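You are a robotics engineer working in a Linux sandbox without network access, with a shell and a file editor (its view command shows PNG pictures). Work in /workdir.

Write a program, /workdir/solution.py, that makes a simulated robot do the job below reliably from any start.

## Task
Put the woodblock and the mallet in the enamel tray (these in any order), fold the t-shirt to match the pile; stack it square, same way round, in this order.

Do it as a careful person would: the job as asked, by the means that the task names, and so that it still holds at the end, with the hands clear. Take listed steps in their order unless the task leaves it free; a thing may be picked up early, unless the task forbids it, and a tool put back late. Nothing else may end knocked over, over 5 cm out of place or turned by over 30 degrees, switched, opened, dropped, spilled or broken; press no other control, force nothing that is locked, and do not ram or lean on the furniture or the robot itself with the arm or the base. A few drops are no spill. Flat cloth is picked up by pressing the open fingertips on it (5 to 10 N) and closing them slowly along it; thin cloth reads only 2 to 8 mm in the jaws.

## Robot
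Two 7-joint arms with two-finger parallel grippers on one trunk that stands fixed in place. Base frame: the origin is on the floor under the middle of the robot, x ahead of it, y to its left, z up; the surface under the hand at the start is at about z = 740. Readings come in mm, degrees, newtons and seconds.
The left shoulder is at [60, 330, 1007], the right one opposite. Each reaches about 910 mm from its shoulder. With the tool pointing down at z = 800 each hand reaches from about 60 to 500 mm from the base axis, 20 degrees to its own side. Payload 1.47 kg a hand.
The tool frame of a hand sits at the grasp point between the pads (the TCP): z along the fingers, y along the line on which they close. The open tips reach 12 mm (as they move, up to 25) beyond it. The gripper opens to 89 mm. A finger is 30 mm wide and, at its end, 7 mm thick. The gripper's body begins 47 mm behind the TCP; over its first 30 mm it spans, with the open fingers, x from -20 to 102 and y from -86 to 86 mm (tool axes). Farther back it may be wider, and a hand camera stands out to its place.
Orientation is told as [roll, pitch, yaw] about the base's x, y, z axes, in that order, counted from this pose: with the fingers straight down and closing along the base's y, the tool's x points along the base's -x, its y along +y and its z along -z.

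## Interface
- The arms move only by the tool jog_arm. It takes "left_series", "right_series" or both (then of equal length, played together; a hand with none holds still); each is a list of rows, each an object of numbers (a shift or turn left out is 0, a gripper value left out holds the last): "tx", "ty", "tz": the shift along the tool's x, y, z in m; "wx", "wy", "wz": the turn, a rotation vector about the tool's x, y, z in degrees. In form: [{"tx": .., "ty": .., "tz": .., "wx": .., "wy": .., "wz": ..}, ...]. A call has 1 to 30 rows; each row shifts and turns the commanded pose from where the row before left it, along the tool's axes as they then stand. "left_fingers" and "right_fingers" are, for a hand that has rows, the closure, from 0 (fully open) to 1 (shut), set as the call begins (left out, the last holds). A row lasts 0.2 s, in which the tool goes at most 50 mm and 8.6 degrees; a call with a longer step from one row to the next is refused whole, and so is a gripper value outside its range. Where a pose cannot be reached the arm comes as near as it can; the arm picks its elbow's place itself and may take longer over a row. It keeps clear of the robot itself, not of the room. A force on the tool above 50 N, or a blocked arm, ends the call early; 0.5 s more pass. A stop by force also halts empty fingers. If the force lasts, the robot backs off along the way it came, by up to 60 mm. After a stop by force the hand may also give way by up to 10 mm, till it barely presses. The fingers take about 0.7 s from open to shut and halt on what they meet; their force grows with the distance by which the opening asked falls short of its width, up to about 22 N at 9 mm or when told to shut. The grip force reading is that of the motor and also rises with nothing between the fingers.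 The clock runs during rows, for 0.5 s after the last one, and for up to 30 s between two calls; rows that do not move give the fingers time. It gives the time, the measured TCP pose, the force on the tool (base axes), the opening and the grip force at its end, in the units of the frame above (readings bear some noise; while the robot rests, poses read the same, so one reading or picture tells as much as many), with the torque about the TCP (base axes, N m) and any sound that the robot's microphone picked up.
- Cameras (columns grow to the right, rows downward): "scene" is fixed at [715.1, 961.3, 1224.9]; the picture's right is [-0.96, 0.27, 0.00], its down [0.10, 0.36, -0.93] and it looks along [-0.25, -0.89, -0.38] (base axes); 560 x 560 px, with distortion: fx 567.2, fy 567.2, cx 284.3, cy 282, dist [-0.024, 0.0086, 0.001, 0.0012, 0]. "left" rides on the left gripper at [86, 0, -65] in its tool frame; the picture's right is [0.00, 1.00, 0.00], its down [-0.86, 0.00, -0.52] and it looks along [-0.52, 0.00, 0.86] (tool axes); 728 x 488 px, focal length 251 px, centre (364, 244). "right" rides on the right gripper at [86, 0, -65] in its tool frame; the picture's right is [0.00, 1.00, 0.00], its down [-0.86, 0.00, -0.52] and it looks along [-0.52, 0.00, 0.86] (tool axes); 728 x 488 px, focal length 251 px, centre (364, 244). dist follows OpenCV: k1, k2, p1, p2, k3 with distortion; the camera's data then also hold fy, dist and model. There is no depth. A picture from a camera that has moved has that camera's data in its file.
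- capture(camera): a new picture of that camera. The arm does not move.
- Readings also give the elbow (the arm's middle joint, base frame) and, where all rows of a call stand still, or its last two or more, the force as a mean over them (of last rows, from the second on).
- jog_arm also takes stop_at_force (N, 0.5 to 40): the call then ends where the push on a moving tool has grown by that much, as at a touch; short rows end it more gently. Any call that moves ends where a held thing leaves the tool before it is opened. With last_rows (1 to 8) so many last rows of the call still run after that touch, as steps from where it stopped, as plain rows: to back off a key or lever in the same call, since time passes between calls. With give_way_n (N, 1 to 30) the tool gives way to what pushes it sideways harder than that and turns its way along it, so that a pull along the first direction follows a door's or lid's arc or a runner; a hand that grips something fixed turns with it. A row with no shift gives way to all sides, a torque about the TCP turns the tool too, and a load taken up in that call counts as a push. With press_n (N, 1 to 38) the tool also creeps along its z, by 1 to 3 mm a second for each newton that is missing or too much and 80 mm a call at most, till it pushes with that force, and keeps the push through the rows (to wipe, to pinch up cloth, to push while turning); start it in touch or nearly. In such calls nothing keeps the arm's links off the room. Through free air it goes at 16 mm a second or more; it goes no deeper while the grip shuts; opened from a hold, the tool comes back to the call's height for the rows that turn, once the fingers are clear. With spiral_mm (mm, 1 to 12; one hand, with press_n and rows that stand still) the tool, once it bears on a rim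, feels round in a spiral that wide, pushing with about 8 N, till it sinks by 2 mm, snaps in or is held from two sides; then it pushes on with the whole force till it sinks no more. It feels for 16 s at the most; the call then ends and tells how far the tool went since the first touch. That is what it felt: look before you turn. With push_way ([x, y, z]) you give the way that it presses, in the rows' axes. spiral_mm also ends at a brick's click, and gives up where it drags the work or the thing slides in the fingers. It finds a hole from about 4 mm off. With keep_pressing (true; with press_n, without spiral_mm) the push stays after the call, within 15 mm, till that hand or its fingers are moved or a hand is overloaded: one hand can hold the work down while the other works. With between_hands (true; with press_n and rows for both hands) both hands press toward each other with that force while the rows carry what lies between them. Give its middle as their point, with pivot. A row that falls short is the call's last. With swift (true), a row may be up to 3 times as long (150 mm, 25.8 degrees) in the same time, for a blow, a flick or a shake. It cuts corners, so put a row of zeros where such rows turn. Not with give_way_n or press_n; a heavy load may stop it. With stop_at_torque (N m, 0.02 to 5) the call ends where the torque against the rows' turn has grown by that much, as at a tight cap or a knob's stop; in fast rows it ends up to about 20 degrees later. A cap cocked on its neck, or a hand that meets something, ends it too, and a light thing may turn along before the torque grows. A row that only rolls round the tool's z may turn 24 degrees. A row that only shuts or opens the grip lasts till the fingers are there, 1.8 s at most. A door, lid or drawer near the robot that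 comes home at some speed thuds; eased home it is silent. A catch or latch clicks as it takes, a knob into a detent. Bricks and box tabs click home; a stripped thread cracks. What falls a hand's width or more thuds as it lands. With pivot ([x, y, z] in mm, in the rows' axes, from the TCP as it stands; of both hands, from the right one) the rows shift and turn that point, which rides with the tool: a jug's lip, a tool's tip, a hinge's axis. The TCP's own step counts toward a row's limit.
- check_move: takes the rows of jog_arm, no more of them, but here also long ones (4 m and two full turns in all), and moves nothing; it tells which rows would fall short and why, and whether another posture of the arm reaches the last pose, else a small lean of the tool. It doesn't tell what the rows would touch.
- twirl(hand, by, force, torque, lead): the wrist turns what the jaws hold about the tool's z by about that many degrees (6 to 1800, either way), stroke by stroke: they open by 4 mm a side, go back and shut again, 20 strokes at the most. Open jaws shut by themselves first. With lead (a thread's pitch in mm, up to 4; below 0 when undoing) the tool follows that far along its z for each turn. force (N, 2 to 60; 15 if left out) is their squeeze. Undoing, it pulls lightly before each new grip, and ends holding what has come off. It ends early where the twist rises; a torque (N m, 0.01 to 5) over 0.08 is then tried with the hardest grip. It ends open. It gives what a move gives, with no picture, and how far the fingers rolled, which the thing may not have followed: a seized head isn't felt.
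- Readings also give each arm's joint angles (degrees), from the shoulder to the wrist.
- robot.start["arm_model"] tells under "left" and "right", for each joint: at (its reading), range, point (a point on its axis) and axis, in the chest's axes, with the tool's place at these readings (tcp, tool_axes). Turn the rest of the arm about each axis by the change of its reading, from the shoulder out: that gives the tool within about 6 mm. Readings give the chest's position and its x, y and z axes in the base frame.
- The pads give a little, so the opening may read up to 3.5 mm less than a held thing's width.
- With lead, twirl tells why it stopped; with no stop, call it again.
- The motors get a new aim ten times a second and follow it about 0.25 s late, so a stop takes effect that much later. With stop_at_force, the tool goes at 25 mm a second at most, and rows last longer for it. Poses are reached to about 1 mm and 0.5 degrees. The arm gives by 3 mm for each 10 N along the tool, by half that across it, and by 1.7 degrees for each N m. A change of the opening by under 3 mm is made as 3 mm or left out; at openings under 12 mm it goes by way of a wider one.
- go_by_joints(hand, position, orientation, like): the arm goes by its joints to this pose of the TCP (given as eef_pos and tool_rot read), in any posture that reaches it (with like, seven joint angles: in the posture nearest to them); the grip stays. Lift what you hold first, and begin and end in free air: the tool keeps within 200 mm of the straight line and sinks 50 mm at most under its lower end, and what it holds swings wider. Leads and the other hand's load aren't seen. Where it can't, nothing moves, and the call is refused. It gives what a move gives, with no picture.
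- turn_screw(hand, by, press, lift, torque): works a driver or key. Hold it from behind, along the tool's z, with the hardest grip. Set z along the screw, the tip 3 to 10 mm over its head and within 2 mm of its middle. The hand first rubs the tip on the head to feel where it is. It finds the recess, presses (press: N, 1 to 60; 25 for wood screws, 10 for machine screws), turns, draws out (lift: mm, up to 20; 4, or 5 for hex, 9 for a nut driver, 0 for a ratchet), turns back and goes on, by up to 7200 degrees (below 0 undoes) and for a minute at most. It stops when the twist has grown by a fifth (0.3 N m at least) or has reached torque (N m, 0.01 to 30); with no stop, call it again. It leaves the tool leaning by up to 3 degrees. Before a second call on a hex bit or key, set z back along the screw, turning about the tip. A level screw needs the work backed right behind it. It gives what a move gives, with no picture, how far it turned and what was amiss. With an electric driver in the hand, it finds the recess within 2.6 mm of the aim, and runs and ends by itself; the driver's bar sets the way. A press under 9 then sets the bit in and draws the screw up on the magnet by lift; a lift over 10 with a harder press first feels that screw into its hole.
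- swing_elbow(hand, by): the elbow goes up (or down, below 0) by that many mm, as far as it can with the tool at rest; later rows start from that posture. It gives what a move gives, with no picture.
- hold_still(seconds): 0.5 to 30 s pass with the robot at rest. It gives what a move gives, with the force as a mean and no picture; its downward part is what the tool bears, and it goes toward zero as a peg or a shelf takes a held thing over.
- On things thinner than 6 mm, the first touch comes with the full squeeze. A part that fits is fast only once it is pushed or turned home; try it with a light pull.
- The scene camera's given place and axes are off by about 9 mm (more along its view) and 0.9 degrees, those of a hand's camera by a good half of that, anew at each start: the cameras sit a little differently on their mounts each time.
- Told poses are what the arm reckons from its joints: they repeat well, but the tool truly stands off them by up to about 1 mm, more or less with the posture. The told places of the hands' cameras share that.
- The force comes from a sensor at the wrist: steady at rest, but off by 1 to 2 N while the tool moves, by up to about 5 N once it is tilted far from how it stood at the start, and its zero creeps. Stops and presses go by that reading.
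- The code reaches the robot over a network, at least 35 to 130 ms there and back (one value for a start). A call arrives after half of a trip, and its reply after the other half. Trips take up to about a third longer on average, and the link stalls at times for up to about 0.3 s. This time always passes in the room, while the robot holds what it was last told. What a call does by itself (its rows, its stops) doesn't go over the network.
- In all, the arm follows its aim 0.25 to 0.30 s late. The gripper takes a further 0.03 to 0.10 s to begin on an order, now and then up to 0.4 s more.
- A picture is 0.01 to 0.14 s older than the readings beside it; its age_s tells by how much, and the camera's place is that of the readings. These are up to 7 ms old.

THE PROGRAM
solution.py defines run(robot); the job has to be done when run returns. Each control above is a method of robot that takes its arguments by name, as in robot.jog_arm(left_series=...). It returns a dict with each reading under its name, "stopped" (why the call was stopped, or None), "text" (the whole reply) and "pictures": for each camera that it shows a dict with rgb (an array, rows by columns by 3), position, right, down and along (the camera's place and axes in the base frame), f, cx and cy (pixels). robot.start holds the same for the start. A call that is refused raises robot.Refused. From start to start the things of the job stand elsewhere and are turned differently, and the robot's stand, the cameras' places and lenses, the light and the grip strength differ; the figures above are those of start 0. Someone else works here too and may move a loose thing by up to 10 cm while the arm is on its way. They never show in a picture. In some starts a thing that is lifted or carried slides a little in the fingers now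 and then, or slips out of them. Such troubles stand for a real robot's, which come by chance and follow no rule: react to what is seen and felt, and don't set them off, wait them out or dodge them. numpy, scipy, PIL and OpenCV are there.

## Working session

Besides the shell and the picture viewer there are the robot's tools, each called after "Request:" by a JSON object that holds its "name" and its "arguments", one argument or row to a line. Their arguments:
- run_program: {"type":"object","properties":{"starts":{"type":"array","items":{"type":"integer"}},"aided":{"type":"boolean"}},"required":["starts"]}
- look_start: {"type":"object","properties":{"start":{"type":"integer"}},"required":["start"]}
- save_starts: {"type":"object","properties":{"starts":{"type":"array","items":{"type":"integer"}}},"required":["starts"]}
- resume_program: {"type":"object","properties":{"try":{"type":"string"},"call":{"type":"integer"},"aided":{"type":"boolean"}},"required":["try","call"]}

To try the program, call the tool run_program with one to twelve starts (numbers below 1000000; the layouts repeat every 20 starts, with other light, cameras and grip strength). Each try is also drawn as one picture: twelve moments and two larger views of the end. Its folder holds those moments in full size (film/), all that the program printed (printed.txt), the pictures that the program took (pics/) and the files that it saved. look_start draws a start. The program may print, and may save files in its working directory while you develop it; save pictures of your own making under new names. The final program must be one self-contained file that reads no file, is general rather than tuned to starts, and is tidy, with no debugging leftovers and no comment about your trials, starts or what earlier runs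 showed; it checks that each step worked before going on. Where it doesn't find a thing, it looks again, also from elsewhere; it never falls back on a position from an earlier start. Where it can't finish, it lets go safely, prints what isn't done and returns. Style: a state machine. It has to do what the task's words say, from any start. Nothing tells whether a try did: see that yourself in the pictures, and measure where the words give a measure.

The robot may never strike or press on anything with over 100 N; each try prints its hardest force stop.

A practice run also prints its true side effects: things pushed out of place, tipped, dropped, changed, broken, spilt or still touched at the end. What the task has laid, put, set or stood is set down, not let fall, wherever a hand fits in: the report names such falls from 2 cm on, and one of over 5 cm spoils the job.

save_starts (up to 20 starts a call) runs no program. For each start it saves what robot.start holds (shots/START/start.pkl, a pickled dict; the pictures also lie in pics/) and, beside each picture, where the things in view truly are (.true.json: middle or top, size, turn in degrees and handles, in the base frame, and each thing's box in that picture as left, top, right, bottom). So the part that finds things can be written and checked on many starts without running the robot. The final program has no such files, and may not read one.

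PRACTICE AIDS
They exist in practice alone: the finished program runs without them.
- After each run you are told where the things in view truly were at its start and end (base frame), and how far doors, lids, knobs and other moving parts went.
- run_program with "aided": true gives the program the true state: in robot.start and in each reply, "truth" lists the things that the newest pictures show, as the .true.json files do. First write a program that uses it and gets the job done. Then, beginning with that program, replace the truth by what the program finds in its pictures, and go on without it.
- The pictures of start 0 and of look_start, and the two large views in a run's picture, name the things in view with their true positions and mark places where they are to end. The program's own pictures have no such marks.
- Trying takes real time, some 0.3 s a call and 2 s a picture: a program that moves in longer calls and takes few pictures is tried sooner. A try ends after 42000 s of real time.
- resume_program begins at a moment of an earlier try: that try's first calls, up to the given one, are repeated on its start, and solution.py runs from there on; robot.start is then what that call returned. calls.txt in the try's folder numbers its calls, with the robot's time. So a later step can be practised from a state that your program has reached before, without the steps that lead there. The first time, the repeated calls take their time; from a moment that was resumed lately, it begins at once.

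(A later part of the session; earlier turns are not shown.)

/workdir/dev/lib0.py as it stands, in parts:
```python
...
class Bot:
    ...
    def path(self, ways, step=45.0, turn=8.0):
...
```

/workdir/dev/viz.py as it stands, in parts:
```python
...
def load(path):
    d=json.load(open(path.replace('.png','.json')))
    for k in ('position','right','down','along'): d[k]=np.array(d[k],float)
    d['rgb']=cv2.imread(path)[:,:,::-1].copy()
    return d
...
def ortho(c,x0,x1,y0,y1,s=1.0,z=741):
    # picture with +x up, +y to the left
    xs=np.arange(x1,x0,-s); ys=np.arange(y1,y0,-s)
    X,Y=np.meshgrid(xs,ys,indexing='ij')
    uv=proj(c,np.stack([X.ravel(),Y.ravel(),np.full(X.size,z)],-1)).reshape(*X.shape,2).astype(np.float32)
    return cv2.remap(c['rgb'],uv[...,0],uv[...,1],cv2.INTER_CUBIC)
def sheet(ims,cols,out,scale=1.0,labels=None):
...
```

Request:
{"name": "run_program", "arguments": {
  "starts": [1,5,7,18],
  "aided": true
}}

```text
start 1: the program ran to its end; ended at 29 s after 21 calls; force stops 0; side effects: none; picture: runs/003_start1/film.png
truly, at the start (base frame, mm): woodblock middle [318.0, 261.0, 765.0], turned -63.0 degrees; tray top [473.0, 467.0, 744.0], turned -68.0 degrees; mallet middle [529.0, 252.0, 760.0], turned 118.0 degrees; yellow t-shirt middle [488.0, 7.0, 771.0], its own corners (two of the hem, then the upper outer ends) [[565.0, 14.0, 741.0], [493.0, 4.0, 741.0], [437.0, 108.0, 741.0], [542.0, -68.0, 741.0]], the middle of its top edge [403.0, 31.0, 745.0], 21% lying open; folded yellow t-shirt middle [439.0, -394.0, 771.0], turned -97.0 degrees; folded yellow t-shirt middle [449.0, -398.0, 750.0], turned -99.0 degrees
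truly, at the end (base frame, mm): woodblock middle [318.0, 261.0, 765.0], turned -63.0 degrees; tray top [473.0, 467.0, 744.0], turned -68.0 degrees; mallet middle [529.0, 252.0, 760.0], turned 118.0 degrees; yellow t-shirt middle [317.0, -25.0, 740.0], its own corners (two of the hem, then the upper outer ends) [[516.0, -179.0, 742.0], [506.0, 138.0, 751.0], [233.0, 189.0, 710.0], [241.0, -199.0, 731.0]], the middle of its top edge [313.0, -27.0, 742.0], 66% lying open
t l: [450.9, 185.8, 1279.6] [0.1, 0.3, -0.1] F[0.2, -1.1, -0.4] w3.6 g22.9 r: [449.5, -173.5, 1280.3] [0.1, 0.2, -0.4] F[0.2, 0.5, -0.4] w6.0 g14.1 
   truth left [[451.0, -176.0, 989.0], [475.0, 126.0, 976.0], [447.0, 186.0, 1259.0], [449.0, -176.0, 1251.0]] [437.0, -17.0, 1155.0] 1273.0 0.19
   truth scene [[465.0, -183.0, 988.0], [465.0, 125.0, 977.0], [447.0, 186.0, 1260.0], [448.0, -176.0, 1251.0]] [440.0, -18.0, 1156.0] 1273.0 0.18
[ 617.5|  14.8] stretch 400 l: [450.7, 204.2, 1280.6] [-0.2, 0.3, -0.2] F[-0.3, -4.8, 0.1] w3.6 g22.8 r: [450.3, -191.5, 1279.5] [-0.1, 0.5, 0.1] F[0.4, 4.1, -0.3] w6.0 g14.4 
   truth left [[477.0, -167.0, 988.0], [481.0, 127.0, 995.0], [447.0, 205.0, 1261.0], [449.0, -194.0, 1250.0]] [444.0, -12.0, 1173.0] 1274.0 0.18
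   truth right [[477.0, -169.0, 988.0], [479.0, 126.0, 994.0], [447.0, 205.0, 1261.0], [449.0, -194.0, 1250.0]] [446.0, -13.0, 1173.0] 1274.0 0.18
   truth scene [[479.0, -168.0, 988.0], [479.0, 125.0, 994.0], [447.0, 205.0, 1261.0], [449.0, -194.0, 1250.0]] [449.0, -13.0, 1173.0] 1274.0 0.18
[ 788.4|  19.6] lay l: [248.1, 197.3, 776.0] [0.1, 0.1, -0.1] F[-0.1, -1.8, 0.0] w3.6 g23.0 r: [246.8, -184.1, 776.2] [-0.4, 0.3, 0.1] F[0.1, 1.4, 0.3] w6.0 g13.9 
[ 831.1|  21.0] open l: [248.0, 197.7, 775.8] [0.0, 0.2, -0.1] F[0.1, -0.4, 0.2] w53.6 g0.0 r: [246.7, -184.2, 775.9] [-0.3, 0.4, 0.0] F[0.1, -0.1, -0.2] w53.6 g0.0 
[ 868.5|  24.1] up l: [450.6, 136.0, 1200.0] [0.3, 12.2, 0.2] F[0.1, -0.5, -0.1] w88.4 g0.0 r: [449.6, -123.8, 1200.4] [0.0, 12.2, -0.1] F[-0.1, -0.6, -0.3] w88.4 g0.0 
   truth left [[516.0, -179.0, 742.0], [506.0, 138.0, 751.0], [233.0, 189.0, 710.0], [241.0, -199.0, 731.0]] [313.0, -27.0, 742.0] 775.0 0.66
   truth right [[516.0, -179.0, 742.0], [506.0, 138.0, 751.0], [233.0, 189.0, 710.0], [241.0, -199.0, 731.0]] [313.0, -27.0, 742.0] 775.0 0.66
   truth scene [[516.0, -179.0, 742.0], [506.0, 138.0, 751.0], [233.0, 189.0, 710.0], [241.0, -199.0, 731.0]] [313.0, -27.0, 742.0] 775.0 0.66
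[ 876.4|  25.9] still l: [450.5, 136.0, 1200.0] [0.3, 12.2, 0.2] F[-0.1, -0.5, 0.1] w88.4 g0.0 r: [449.3, -123.6, 1199.9] [0.0, 12.3, -0.1] F[-0.3, -0.3, -0.1] w88.4 g0.0 
[ 880.1|  27.5] still l: [450.5, 136.0, 1200.0] [0.3, 12.2, 0.2] F[0.0, -0.6, 0.2] w88.4 g0.2 r: [449.3, -123.6, 1199.9] [0.0, 12.3, -0.1] F[-0.2, -0.3, -0.2] w88.4 g0.1 
[ 883.5|  29.1] still l: [450.5, 136.0, 1200.0] [0.3, 12.2, 0.2] F[-0.1, -0.6, 0.2] w88.4 g0.0 r: [449.3, -123.6, 1199.9] [0.0, 12.3, -0.1] F[-0.1, -0.2, -0.1] w88.4 g0.0

start 5: the program ran to its end; ended at 28 s after 21 calls; force stops 0; side effects: none; picture: runs/003_start5/film.png
truly, at the start (base frame, mm): woodblock middle [327.0, 236.0, 765.0], turned -157.0 degrees; tray top [365.0, 470.0, 744.0], turned -101.0 degrees; mallet middle [525.0, 239.0, 760.0], turned 74.0 degrees; yellow t-shirt middle [442.0, 33.0, 771.0], its own corners (two of the hem, then the upper outer ends) [[365.0, 26.0, 741.0], [437.0, 36.0, 741.0], [493.0, -68.0, 741.0], [388.0, 109.0, 741.0]], the middle of its top edge [527.0, 9.0, 745.0], 20% lying open; folded yellow t-shirt middle [364.0, -358.0, 771.0], turned -87.0 degrees; folded yellow t-shirt middle [375.0, -352.0, 750.0], turned -90.0 degrees; washing tub middle [674.0, -334.0, 782.0], turned -93.0 degrees; enamel tray middle [365.0, 470.0, 752.0], turned -101.0 degrees
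truly, at the end (base frame, mm): woodblock middle [329.0, 238.0, 765.0], turned -158.0 degrees; tray top [365.0, 470.0, 744.0], turned -101.0 degrees; mallet middle [525.0, 239.0, 760.0], turned 74.0 degrees; yellow t-shirt middle [311.0, 62.0, 749.0], its own corners (two of the hem, then the upper outer ends) [[471.0, 212.0, 744.0], [478.0, -89.0, 748.0], [258.0, -157.0, 748.0], [251.0, 238.0, 748.0]], the middle of its top edge [333.0, 44.0, 746.0], 59% lying open
.0] 814.0 0.19
[ 555.6|  13.0] lift l: [450.4, 212.0, 1280.0] [0.1, 0.1, 0.0] F[0.3, -0.7, -0.5] w7.3 g5.5 r: [450.7, -145.7, 1279.4] [-0.1, 0.5, 0.0] F[-0.1, 0.5, -0.3] w3.6 g28.2 
   truth left [[421.0, 217.0, 994.0], [416.0, -85.0, 975.0], [455.0, -146.0, 1258.0], [448.0, 214.0, 1250.0]] [459.0, 54.0, 1152.0] 1272.0 0.19
   truth scene [[418.0, 219.0, 994.0], [414.0, -84.0, 976.0], [455.0, -146.0, 1259.0], [448.0, 214.0, 1250.0]] [461.0, 54.0, 1153.0] 1272.0 0.19
[ 597.5|  14.2] stretch 400 l: [449.6, 230.5, 1280.3] [-0.1, 0.1, -0.3] F[0.1, -3.7, 0.2] w7.3 g6.2 r: [449.9, -165.2, 1279.7] [0.2, 0.4, 0.1] F[-0.1, 3.9, -0.1] w3.6 g28.1 
   truth left [[424.0, 205.0, 995.0], [422.0, -88.0, 991.0], [454.0, -165.0, 1258.0], [448.0, 232.0, 1250.0]] [450.0, 51.0, 1170.0] 1274.0 0.19
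   truth right [[425.0, 206.0, 995.0], [425.0, -90.0, 991.0], [454.0, -165.0, 1258.0], [448.0, 232.0, 1250.0]] [453.0, 50.0, 1170.0] 1274.0 0.19
   truth scene [[425.0, 205.0, 995.0], [429.0, -91.0, 991.0], [454.0, -165.0, 1258.0], [448.0, 232.0, 1250.0]] [453.0, 50.0, 1170.0] 1274.0 0.19
[ 777.7|  19.0] lay l: [247.4, 223.1, 776.5] [0.2, 0.3, -0.1] F[0.2, -1.7, 1.2] w7.3 g5.3 r: [246.8, -157.5, 776.0] [-0.1, 0.2, -0.2] F[0.1, 2.0, 0.3] w3.6 g28.0 
[ 829.2|  20.4] open l: [247.1, 223.2, 776.4] [0.2, 0.4, 0.4] F[0.2, -0.1, 0.2] w53.3 g0.1 r: [247.5, -157.5, 775.7] [-0.1, 0.4, -0.2] F[-0.1, -0.1, 0.0] w53.3 g0.0 
[ 862.7|  23.4] up l: [450.0, 161.9, 1200.1] [0.3, 12.1, 0.2] F[0.0, -0.2, 0.2] w88.9 g0.1 r: [449.4, -95.9, 1199.3] [-0.1, 12.1, -0.1] F[0.0, 0.1, 0.2] w88.9 g0.1 
   truth left [[471.0, 212.0, 744.0], [478.0, -89.0, 748.0], [258.0, -157.0, 748.0], [251.0, 238.0, 748.0]] [333.0, 44.0, 746.0] 776.0 0.59
   truth right [[471.0, 212.0, 744.0], [478.0, -89.0, 748.0], [258.0, -157.0, 748.0], [251.0, 238.0, 748.0]] [333.0, 44.0, 746.0] 776.0 0.59
   truth scene [[471.0, 212.0, 744.0], [478.0, -89.0, 748.0], [258.0, -157.0, 748.0], [251.0, 238.0, 748.0]] [333.0, 44.0, 746.0] 776.0 0.59
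[ 870.2|  25.1] still l: [449.9, 162.3, 1199.9] [0.3, 12.1, 0.2] F[0.0, -0.4, 0.2] w88.9 g0.0 r: [449.6, -96.3, 1199.0] [-0.1, 12.2, -0.2] F[0.0, 0.0, 0.1] w88.9 g0.0 
[ 874.3|  26.7] still l: [449.9, 162.3, 1199.8] [0.4, 12.1, 0.2] F[0.3, -0.1, 0.2] w88.9 g0.1 r: [449.6, -96.3, 1199.0] [-0.1, 12.2, -0.2] F[0.0, 0.1, 0.1] w88.9 g0.0 
[ 877.9|  28.2] still l: [449.9, 162.3, 1199.8] [0.4, 12.1, 0.2] F[0.1, -0.4, 0.2] w88.9 g0.0 r: [449.6, -96.2, 1199.0] [-0.1, 12.2, -0.2] F[-0.1, 0.1, 0.1] w88.9 g0.1

start 7: the program ran to its end; ended at 11 s after 10 calls; force stops 0; side effects: ts tee is still touched; picture: runs/003_start7/film.png
truly, at the start (base frame, mm): woodblock middle [339.0, 265.0, 765.0], turned -19.0 degrees; tray top [425.0, 469.0, 744.0], turned -107.0 degrees; mallet middle [466.0, 239.0, 760.0], turned 30.0 degrees; yellow t-shirt middle [438.0, 7.0, 771.0], its own corners (two of the hem, then the upper outer ends) [[515.0, 14.0, 741.0], [443.0, 4.0, 741.0], [387.0, 108.0, 741.0], [492.0, -68.0, 741.0]], the middle of its top edge [353.0, 31.0, 745.0], 21% lying open; folded yellow t-shirt middle [456.0, -321.0, 771.0], turned -89.0 degrees; folded yellow t-shirt middle [466.0, -318.0, 750.0], turned -92.0 degrees; enamel tray middle [425.0, 469.0, 752.0], turned -107.0 degrees; washing tub middle [741.0, -299.0, 782.0], turned -94.0 degrees
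truly, at the end (base frame, mm): woodblock middle [339.0, 265.0, 765.0], turned -19.0 degrees; tray top [425.0, 469.0, 744.0], turned -107.0 degrees; mallet middle [466.0, 239.0, 760.0], turned 30.0 degrees; yellow t-shirt middle [513.0, -31.0, 1278.0], its own corners (two of the hem, then the upper outer ends) [[507.0, -92.0, 1243.0], [539.0, 18.0, 1075.0], [548.0, -28.0, 1068.0], [499.0, -45.0, 1473.0]], the middle of its top edge [439.0, -32.0, 1267.0], 11% lying open; enamel tray middle [425.0, 469.0, 752.0], turned -107.0 degrees; brown carton left bottom flap middle [758.0, -240.0, 1458.0], turned to 0.0 degrees (shut 90.0, open 0.0); brown carton front bottom flap middle [754.0, -270.0, 1452.0], turned to 0.0 degrees (shut 90.0, open 0.0); red tape gun middle [860.0, 7.0, 1479.0], turned -90.0 degrees
truly, parts that move: brown carton left bottom flap turns from 90 (shut) to 0 (open) degrees: 0 at the start, 0 to 0 on the way, 0 at the end; brown carton front bottom flap turns from 90 (shut) to 0 (open) degrees: 0 at the start, 0 to 0 on the way, 0 at the end
[   6.4|   1.8] above l: [330.3, 386.9, 1149.8] [-20.1, -0.1, -19.9] F[-0.6, 0.0, 0.2] w88.8 g0.1 r: [487.1, -60.8, 899.7] [9.7, 0.0, 0.3] F[0.0, 0.3, 0.3] w44.7 g0.1 
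[  74.6|   3.0] down l: [330.2, 387.1, 1149.7] [-20.0, 0.0, -20.0] F[-0.6, -0.4, 0.1] w88.8 g0.1 r: [488.1, -60.3, 770.1] [10.1, -0.1, 0.1] F[-0.6, -1.3, 7.1] w45.3 g0.2 
[ 259.8|   5.3] pinch l: [330.2, 387.1, 1149.7] [-20.0, 0.0, -20.0] F[-0.7, -0.4, 0.1] w88.8 g0.1 r: [488.1, -59.9, 771.4] [10.3, -0.2, 0.0] F[0.2, 0.4, 6.9] w6.0 g22.2 
[ 439.9|   9.3] lift l: [330.1, 386.9, 1149.7] [-20.0, 0.0, -20.0] F[-0.4, -0.2, 0.0] w88.8 g0.1 r: [481.5, -50.4, 1478.7] [-0.7, -59.6, 20.8] F[-0.6, 1.6, -0.4] w6.0 g22.1 
   truth left [[522.0, -88.0, 1240.0], [533.0, 22.0, 1075.0], [542.0, -25.0, 1067.0], [500.0, -45.0, 1473.0]] [438.0, -30.0, 1267.0] 1503.0 0.11
   truth right [[524.0, -89.0, 1240.0], [532.0, 23.0, 1076.0], [542.0, -24.0, 1068.0], [500.0, -46.0, 1473.0]] [437.0, -31.0, 1268.0] 1503.0 0.11
   truth scene [[523.0, -90.0, 1240.0], [531.0, 24.0, 1075.0], [544.0, -23.0, 1067.0], [500.0, -46.0, 1473.0]] [438.0, -33.0, 1268.0] 1503.0 0.12
[ 481.1|  11.3] look l: [330.2, 306.2, 950.3] [-45.1, -34.9, -0.3] F[0.8, -0.2, 1.0] w88.8 g0.0 r: [481.3, -50.6, 1478.9] [-0.5, -59.5, 20.6] F[-0.6, 1.3, -0.5] w6.0 g21.3 
   truth left [[508.0, -93.0, 1242.0], [539.0, 18.0, 1075.0], [547.0, -28.0, 1068.0], [499.0, -45.0, 1473.0]] [439.0, -32.0, 1267.0] 1503.0 0.11
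   truth scene [[507.0, -92.0, 1243.0], [539.0, 18.0, 1075.0], [548.0, -28.0, 1068.0], [499.0, -45.0, 1473.0]] [439.0, -32.0, 1267.0] 1503.0 0.11

start 18: the program ran to its end; ended at 12 s after 10 calls; force stops 0; side effects: ts tee is still touched; picture: runs/003_start18/film.png
truly, at the start (base frame, mm): woodblock middle [328.0, 335.0, 765.0], turned 148.0 degrees; tray top [432.0, 548.0, 744.0], turned -93.0 degrees; mallet middle [478.0, 352.0, 760.0], turned -111.0 degrees; yellow t-shirt middle [442.0, 83.0, 771.0], its own corners (two of the hem, then the upper outer ends) [[365.0, 76.0, 741.0], [437.0, 86.0, 741.0], [493.0, -18.0, 741.0], [388.0, 158.0, 741.0]], the middle of its top edge [527.0, 59.0, 745.0], 20% lying open; folded yellow t-shirt middle [421.0, -270.0, 771.0], turned -79.0 degrees; folded yellow t-shirt middle [431.0, -257.0, 750.0], turned -81.0 degrees; enamel tray middle [432.0, 548.0, 752.0], turned -93.0 degrees; washing tub middle [730.0, -289.0, 782.0], turned -82.0 degrees
truly, at the end (base frame, mm): woodblock middle [328.0, 335.0, 765.0], turned 148.0 degrees; tray top [432.0, 548.0, 744.0], turned -93.0 degrees; mallet middle [478.0, 352.0, 760.0], turned -111.0 degrees; yellow t-shirt middle [521.0, 42.0, 1235.0], its own corners (two of the hem, then the upper outer ends) [[463.0, 35.0, 1024.0], [511.0, 9.0, 1173.0], [500.0, 32.0, 1471.0], [548.0, 2.0, 1033.0]], the middle of its top edge [449.0, 66.0, 1249.0], 10% lying open; enamel tray middle [432.0, 548.0, 752.0], turned -93.0 degrees; brown carton left bottom flap middle [758.0, -190.0, 1458.0], turned to 0.0 degrees (shut 90.0, open 0.0); brown carton front bottom flap middle [754.0, -220.0, 1452.0], turned to 0.0 degrees (shut 90.0, open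 0.0); red tape gun middle [860.0, 56.0, 1479.0], turned -90.0 degrees
truly, parts that move: brown carton left bottom flap turns from 90 (shut) to 0 (open) degrees: 0 at the start, 0 to 0 on the way, 0 at the end; brown carton front bottom flap turns from 90 (shut) to 0 (open) degrees: 0 at the start, 0 to 0 on the way, 0 at the end
[   6.3|   1.6] above l: [329.5, 462.5, 1150.4] [-19.9, -0.5, -20.1] F[0.1, -0.7, 0.1] w88.7 g0.1 r: [490.0, -11.1, 900.2] [9.8, 0.1, 0.0] F[0.2, 0.2, -0.2] w44.5 g0.0 
[  49.9|   2.9] down l: [330.0, 463.7, 1150.1] [-19.8, -0.2, -20.1] F[0.5, -0.2, -0.5] w88.7 g0.1 r: [491.0, -10.8, 769.2] [9.9, -0.2, -0.1] F[0.0, -0.3, 3.9] w44.8 g0.3 
[ 246.4|   5.9] pinch l: [329.8, 463.6, 1150.2] [-19.8, -0.2, -20.1] F[0.1, -0.2, -0.3] w88.7 g0.0 r: [491.1, -9.1, 767.7] [10.4, -0.4, 0.0] F[-0.9, -0.1, 7.4] w4.3 g27.9 
[ 427.6|   9.9] lift l: [330.0, 463.7, 1150.1] [-19.8, -0.2, -20.1] F[0.1, -0.4, -0.1] w88.7 g0.1 r: [483.2, 26.6, 1478.8] [-0.6, -59.2, 20.5] F[1.3, 1.5, -1.9] w4.0 g28.2 
   truth left [[468.0, 40.0, 1022.0], [513.0, 7.0, 1173.0], [501.0, 33.0, 1470.0], [554.0, -9.0, 1035.0]] [451.0, 67.0, 1249.0] 1496.0 0.1
   truth right [[462.0, 35.0, 1025.0], [510.0, 8.0, 1173.0], [501.0, 32.0, 1471.0], [548.0, -2.0, 1033.0]] [448.0, 66.0, 1250.0] 1497.0 0.1
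   truth scene [[457.0, 34.0, 1026.0], [507.0, 10.0, 1173.0], [500.0, 32.0, 1471.0], [542.0, 7.0, 1033.0]] [445.0, 66.0, 1251.0] 1498.0 0.1
[ 474.5|  12.0] look l: [330.7, 388.9, 968.7] [-41.8, -32.1, -3.0] F[0.2, -0.7, -0.5] w88.7 g0.0 r: [482.8, 26.1, 1479.0] [-0.4, -59.7, 20.3] F[0.9, 1.0, -1.1] w4.0 g27.5 
   truth left [[463.0, 36.0, 1024.0], [511.0, 9.0, 1173.0], [500.0, 32.0, 1471.0], [549.0, 3.0, 1033.0]] [450.0, 66.0, 1249.0] 1497.0 0.1
   truth scene [[463.0, 35.0, 1024.0], [511.0, 9.0, 1173.0], [500.0, 32.0, 1471.0], [549.0, 2.0, 1033.0]] [449.0, 66.0, 1249.0] 1497.0 0.1
```

```bash
ls -la --time-style=full-iso /workdir/runs
```

```text
total 28
drwxr-xr-x 7 agent agent 4096 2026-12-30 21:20:22.175922499 +0000 .
drwxr-xr-x 7 agent agent 4096 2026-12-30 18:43:42.616344623 +0000 ..
drwxr-xr-x 4 agent agent 4096 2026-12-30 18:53:54.368317149 +0000 002_start0
drwxr-xr-x 4 agent agent 4096 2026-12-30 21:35:22.087882085 +0000 003_start1
drwxr-xr-x 4 agent agent 4096 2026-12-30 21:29:10.743898761 +0000 003_start18
drwxr-xr-x 4 agent agent 4096 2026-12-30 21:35:14.279882435 +0000 003_start5
drwxr-xr-x 4 agent agent 4096 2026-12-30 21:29:22.087898252 +0000 003_start7
```

```bash
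cd /workdir; head -12 runs/003_start1/printed.txt | cut -c1-250; ls runs/003_start1/pics | grep png | tr '\n' ' '; python3 - <<'E'
import sys,glob; sys.path.insert(0,'dev')
from viz import *
fs=sorted(glob.glob('runs/003_start1/pics/*.png'))[3:]
f5=sorted(glob.glob('runs/003_start5/pics/*.png'))[3:]
fs=[fs[i] for i in (0,1,4,5,6,7,8)]+[f5[i] for i in (4,7)]
sheet([load(f)['rgb'] for f in fs],3,'pics/t.png',0.85,[f[9:] for f in fs])
E
```

```text
[   7.3|   2.2] above l: [440.7, 100.3, 899.8] [-11.9, 0.0, -0.1] F[-0.2, -0.3, 0.4] w44.5 g0.1 r: [537.5, -61.3, 900.2] [12.0, 0.0, 0.0] F[0.0, -0.4, 0.0] w44.9 g0.0 
[ 141.8|   4.2] down l: [441.0, 100.7, 768.6] [-11.8, -0.2, -0.1] F[0.4, 0.4, 4.7] w45.2 g0.6 r: [539.4, -61.0, 770.5] [12.2, -0.2, 0.0] F[-0.6, -1.1, 6.5] w45.2 g0.7 
[ 482.8|  10.4] pinch l: [441.4, 98.9, 767.6] [-12.2, -0.2, -0.1] F[0.0, -0.9, 7.0] w4.0 g7.7 r: [539.1, -59.4, 769.7] [12.1, -0.3, 0.0] F[-1.5, -0.1, 8.3] w6.4 g15.4 
   truth left [[567.0, 15.0, 741.0], [491.0, 7.0, 741.0], [438.0, 96.0, 747.0], [538.0, -56.0, 740.0]] [401.0, 33.0, 745.0] 814.0 0.2
   truth right [[567.0, 15.0, 741.0], [491.0, 7.0, 741.0], [438.0, 96.0, 747.0], [538.0, -56.0, 740.0]] [401.0, 33.0, 745.0] 814.0 0.2
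[ 581.7|  13.8] lift l: [450.9, 185.8, 1279.6] [0.1, 0.3, -0.1] F[0.2, -1.1, -0.4] w3.6 g22.9 r: [449.5, -173.5, 1280.3] [0.1, 0.2, -0.4] F[0.2, 0.5, -0.4] w6.0 g14.1 
   truth left [[451.0, -176.0, 989.0], [475.0, 126.0, 976.0], [447.0, 186.0, 1259.0], [449.0, -176.0, 1251.0]] [437.0, -17.0, 1155.0] 1273.0 0.19
   truth scene [[465.0, -183.0, 988.0], [465.0, 125.0, 977.0], [447.0, 186.0, 1260.0], [448.0, -176.0, 1251.0]] [440.0, -18.0, 1156.0] 1273.0 0.18
[ 617.5|  14.8] stretch 400 l: [450.7, 204.2, 1280.6] [-0.2, 0.3, -0.2] F[-0.3, -4.8, 0.1] w3.6 g22.8 r: [450.3, -191.5, 1279.5] [-0.1, 0.5, 0.1] F[0.4, 4.1, -0.3] w6.0 g14.4 
   truth left [[477.0, -167.0, 988.0], [481.0, 127.0, 995.0], [447.0, 205.0, 1261.0], [449.0, -194.0, 1250.0]] [444.0, -12.0, 1173.0] 1274.0 0.18
   truth right [[477.0, -169.0, 988.0], [479.0, 126.0, 994.0], [447.0, 205.0, 1261.0], [449.0, -194.0, 1250.0]] [446.0, -13.0, 1173.0] 1274.0 0.18
   truth scene [[479.0, -168.0, 988.0], [479.0, 125.0, 994.0], [447.0, 205.0, 1261.0], [449.0, -194.0, 1250.0]] [449.0, -13.0, 1173.0] 1274.0 0.18
000_left.png 000_right.png 000_scene.png 005_left.png 006_right.png 008_left.png 009_scene.png 011_left.png 012_right.png 013_scene.png 018_left.png 019_right.png 020_scene.png 
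```

View /workdir/pics/t.png

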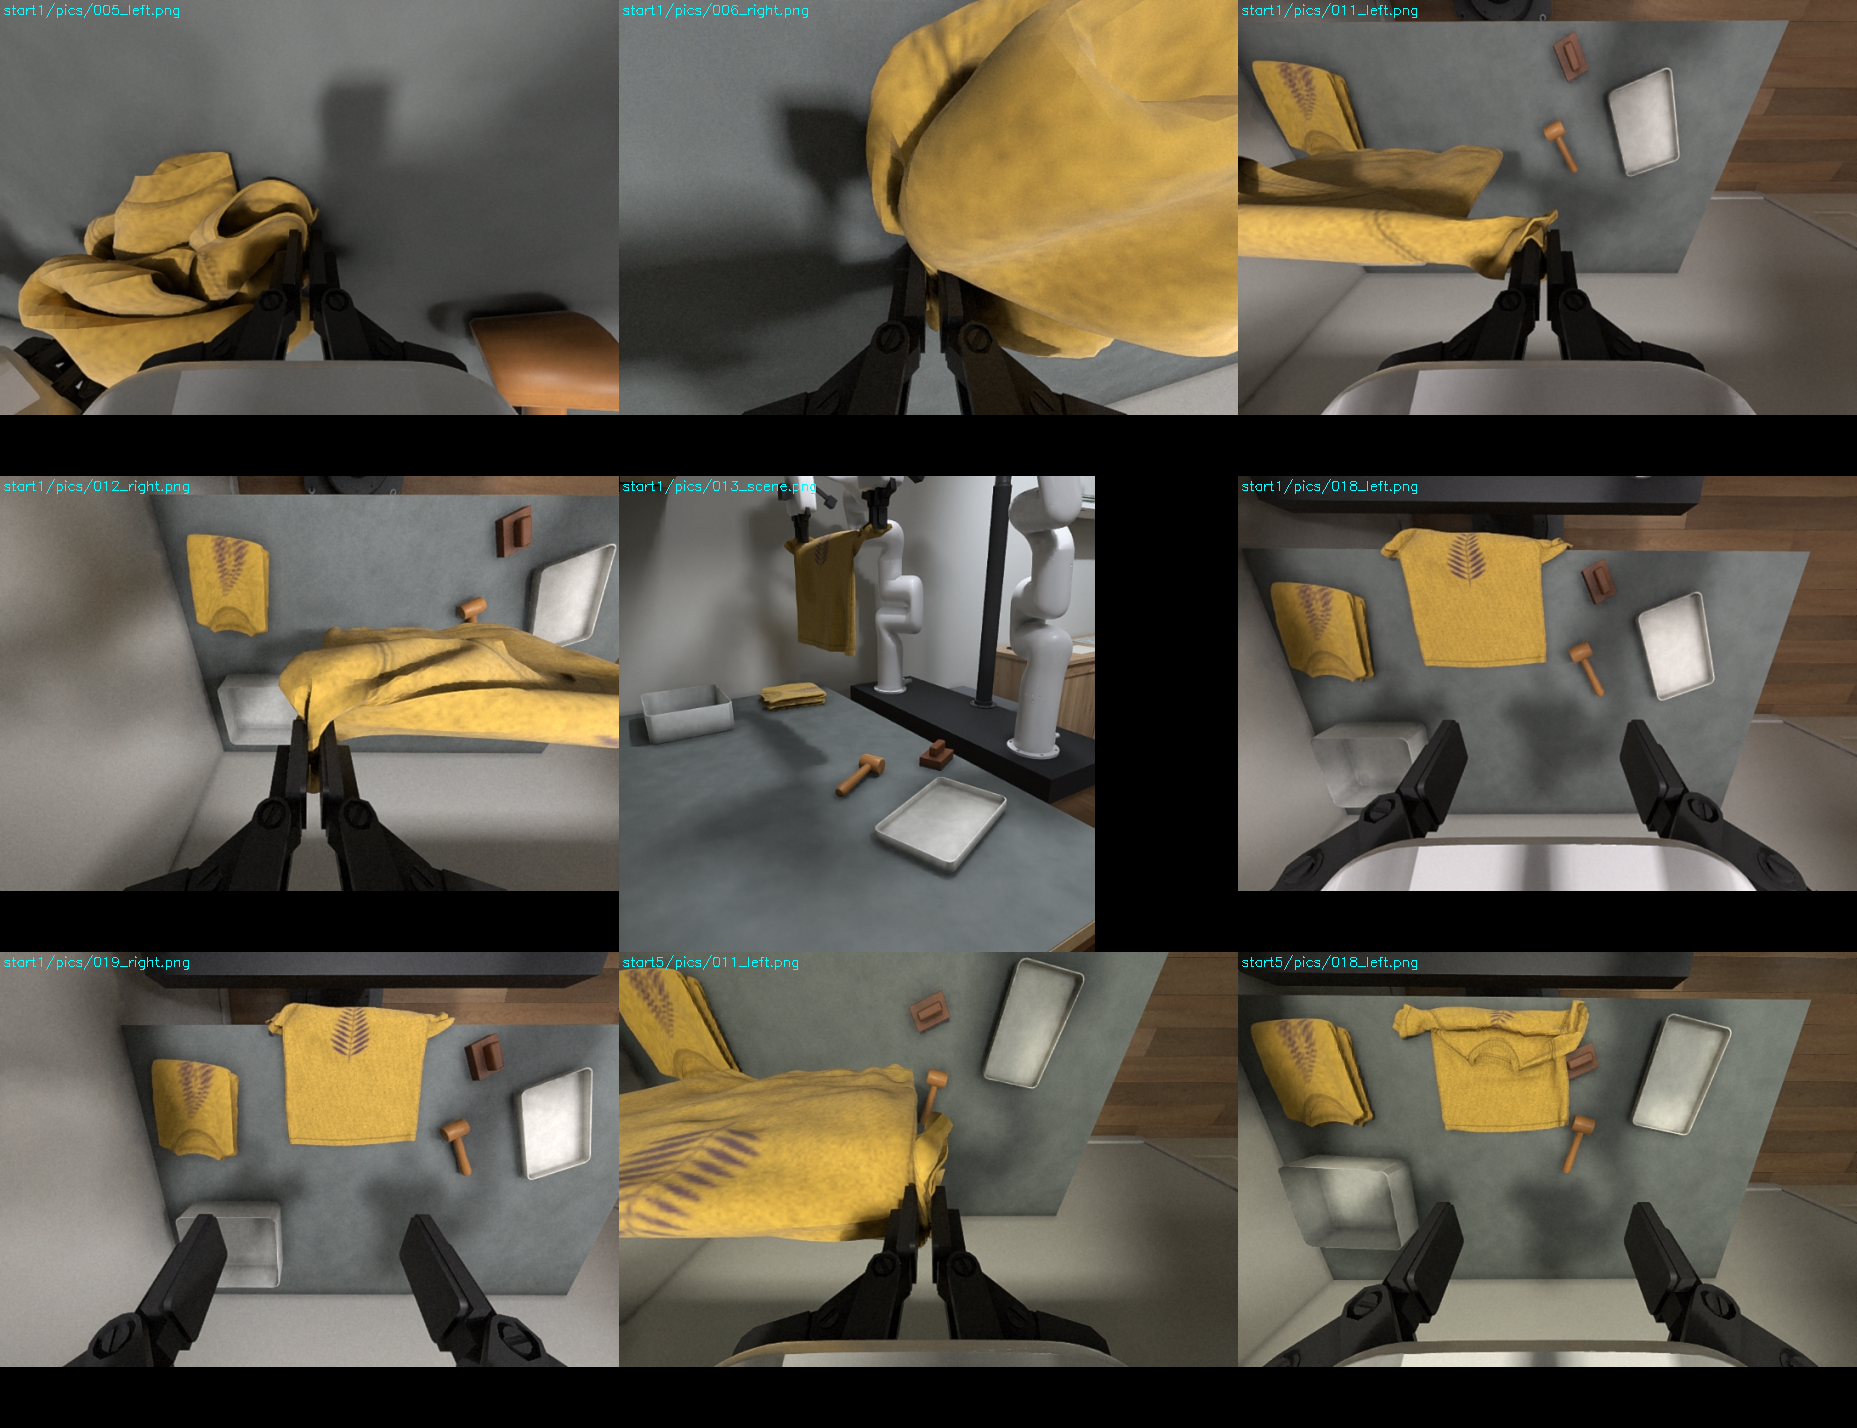

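```bash
cd /workdir
python3 - <<'E'
import sys,glob; sys.path.insert(0,'dev')
from viz import *
ims=[]
for r,f,cy in (('003_start1','019_right',0),('003_start5','018_left',40)):
    c=load(f'runs/{r}/pics/{f}.png')
    o=ortho(c,150,650,cy-560,cy+330,1.0,744)
    for x in range(200,650,100): cv2.line(o,(0,650-x),(12,650-x),(255,0,0),1); cv2.putText(o,str(x),(14,654-x),0,0.4,(255,255,255),1)
    for y in range(-500,400,100): cv2.line(o,(cy+330-y,0),(cy+330-y,12),(255,0,0),1); cv2.putText(o,str(y),(cy+330-y,24),0,0.4,(255,255,255),1)
    ims.append(o)
sheet(ims,1,'pics/t.png')
fs=[f for s in (7,18) for f in sorted(glob.glob(f'runs/003_start{s}/pics/*.png'))[3:] ]
print(fs)
sheet([load(fs[i])['rgb'] for i in (0,3,4,5,8,9)],3,'pics/t2.png',0.7)
E
```

```text
['runs/003_start7/pics/006_left.png', 'runs/003_start7/pics/007_right.png', 'runs/003_start7/pics/008_scene.png', 'runs/003_start7/pics/010_left.png', 'runs/003_start7/pics/011_scene.png', 'runs/003_start18/pics/006_left.png', 'runs/003_start18/pics/007_right.png', 'runs/003_start18/pics/008_scene.png', 'runs/003_start18/pics/010_left.png', 'runs/003_start18/pics/011_scene.png']
```

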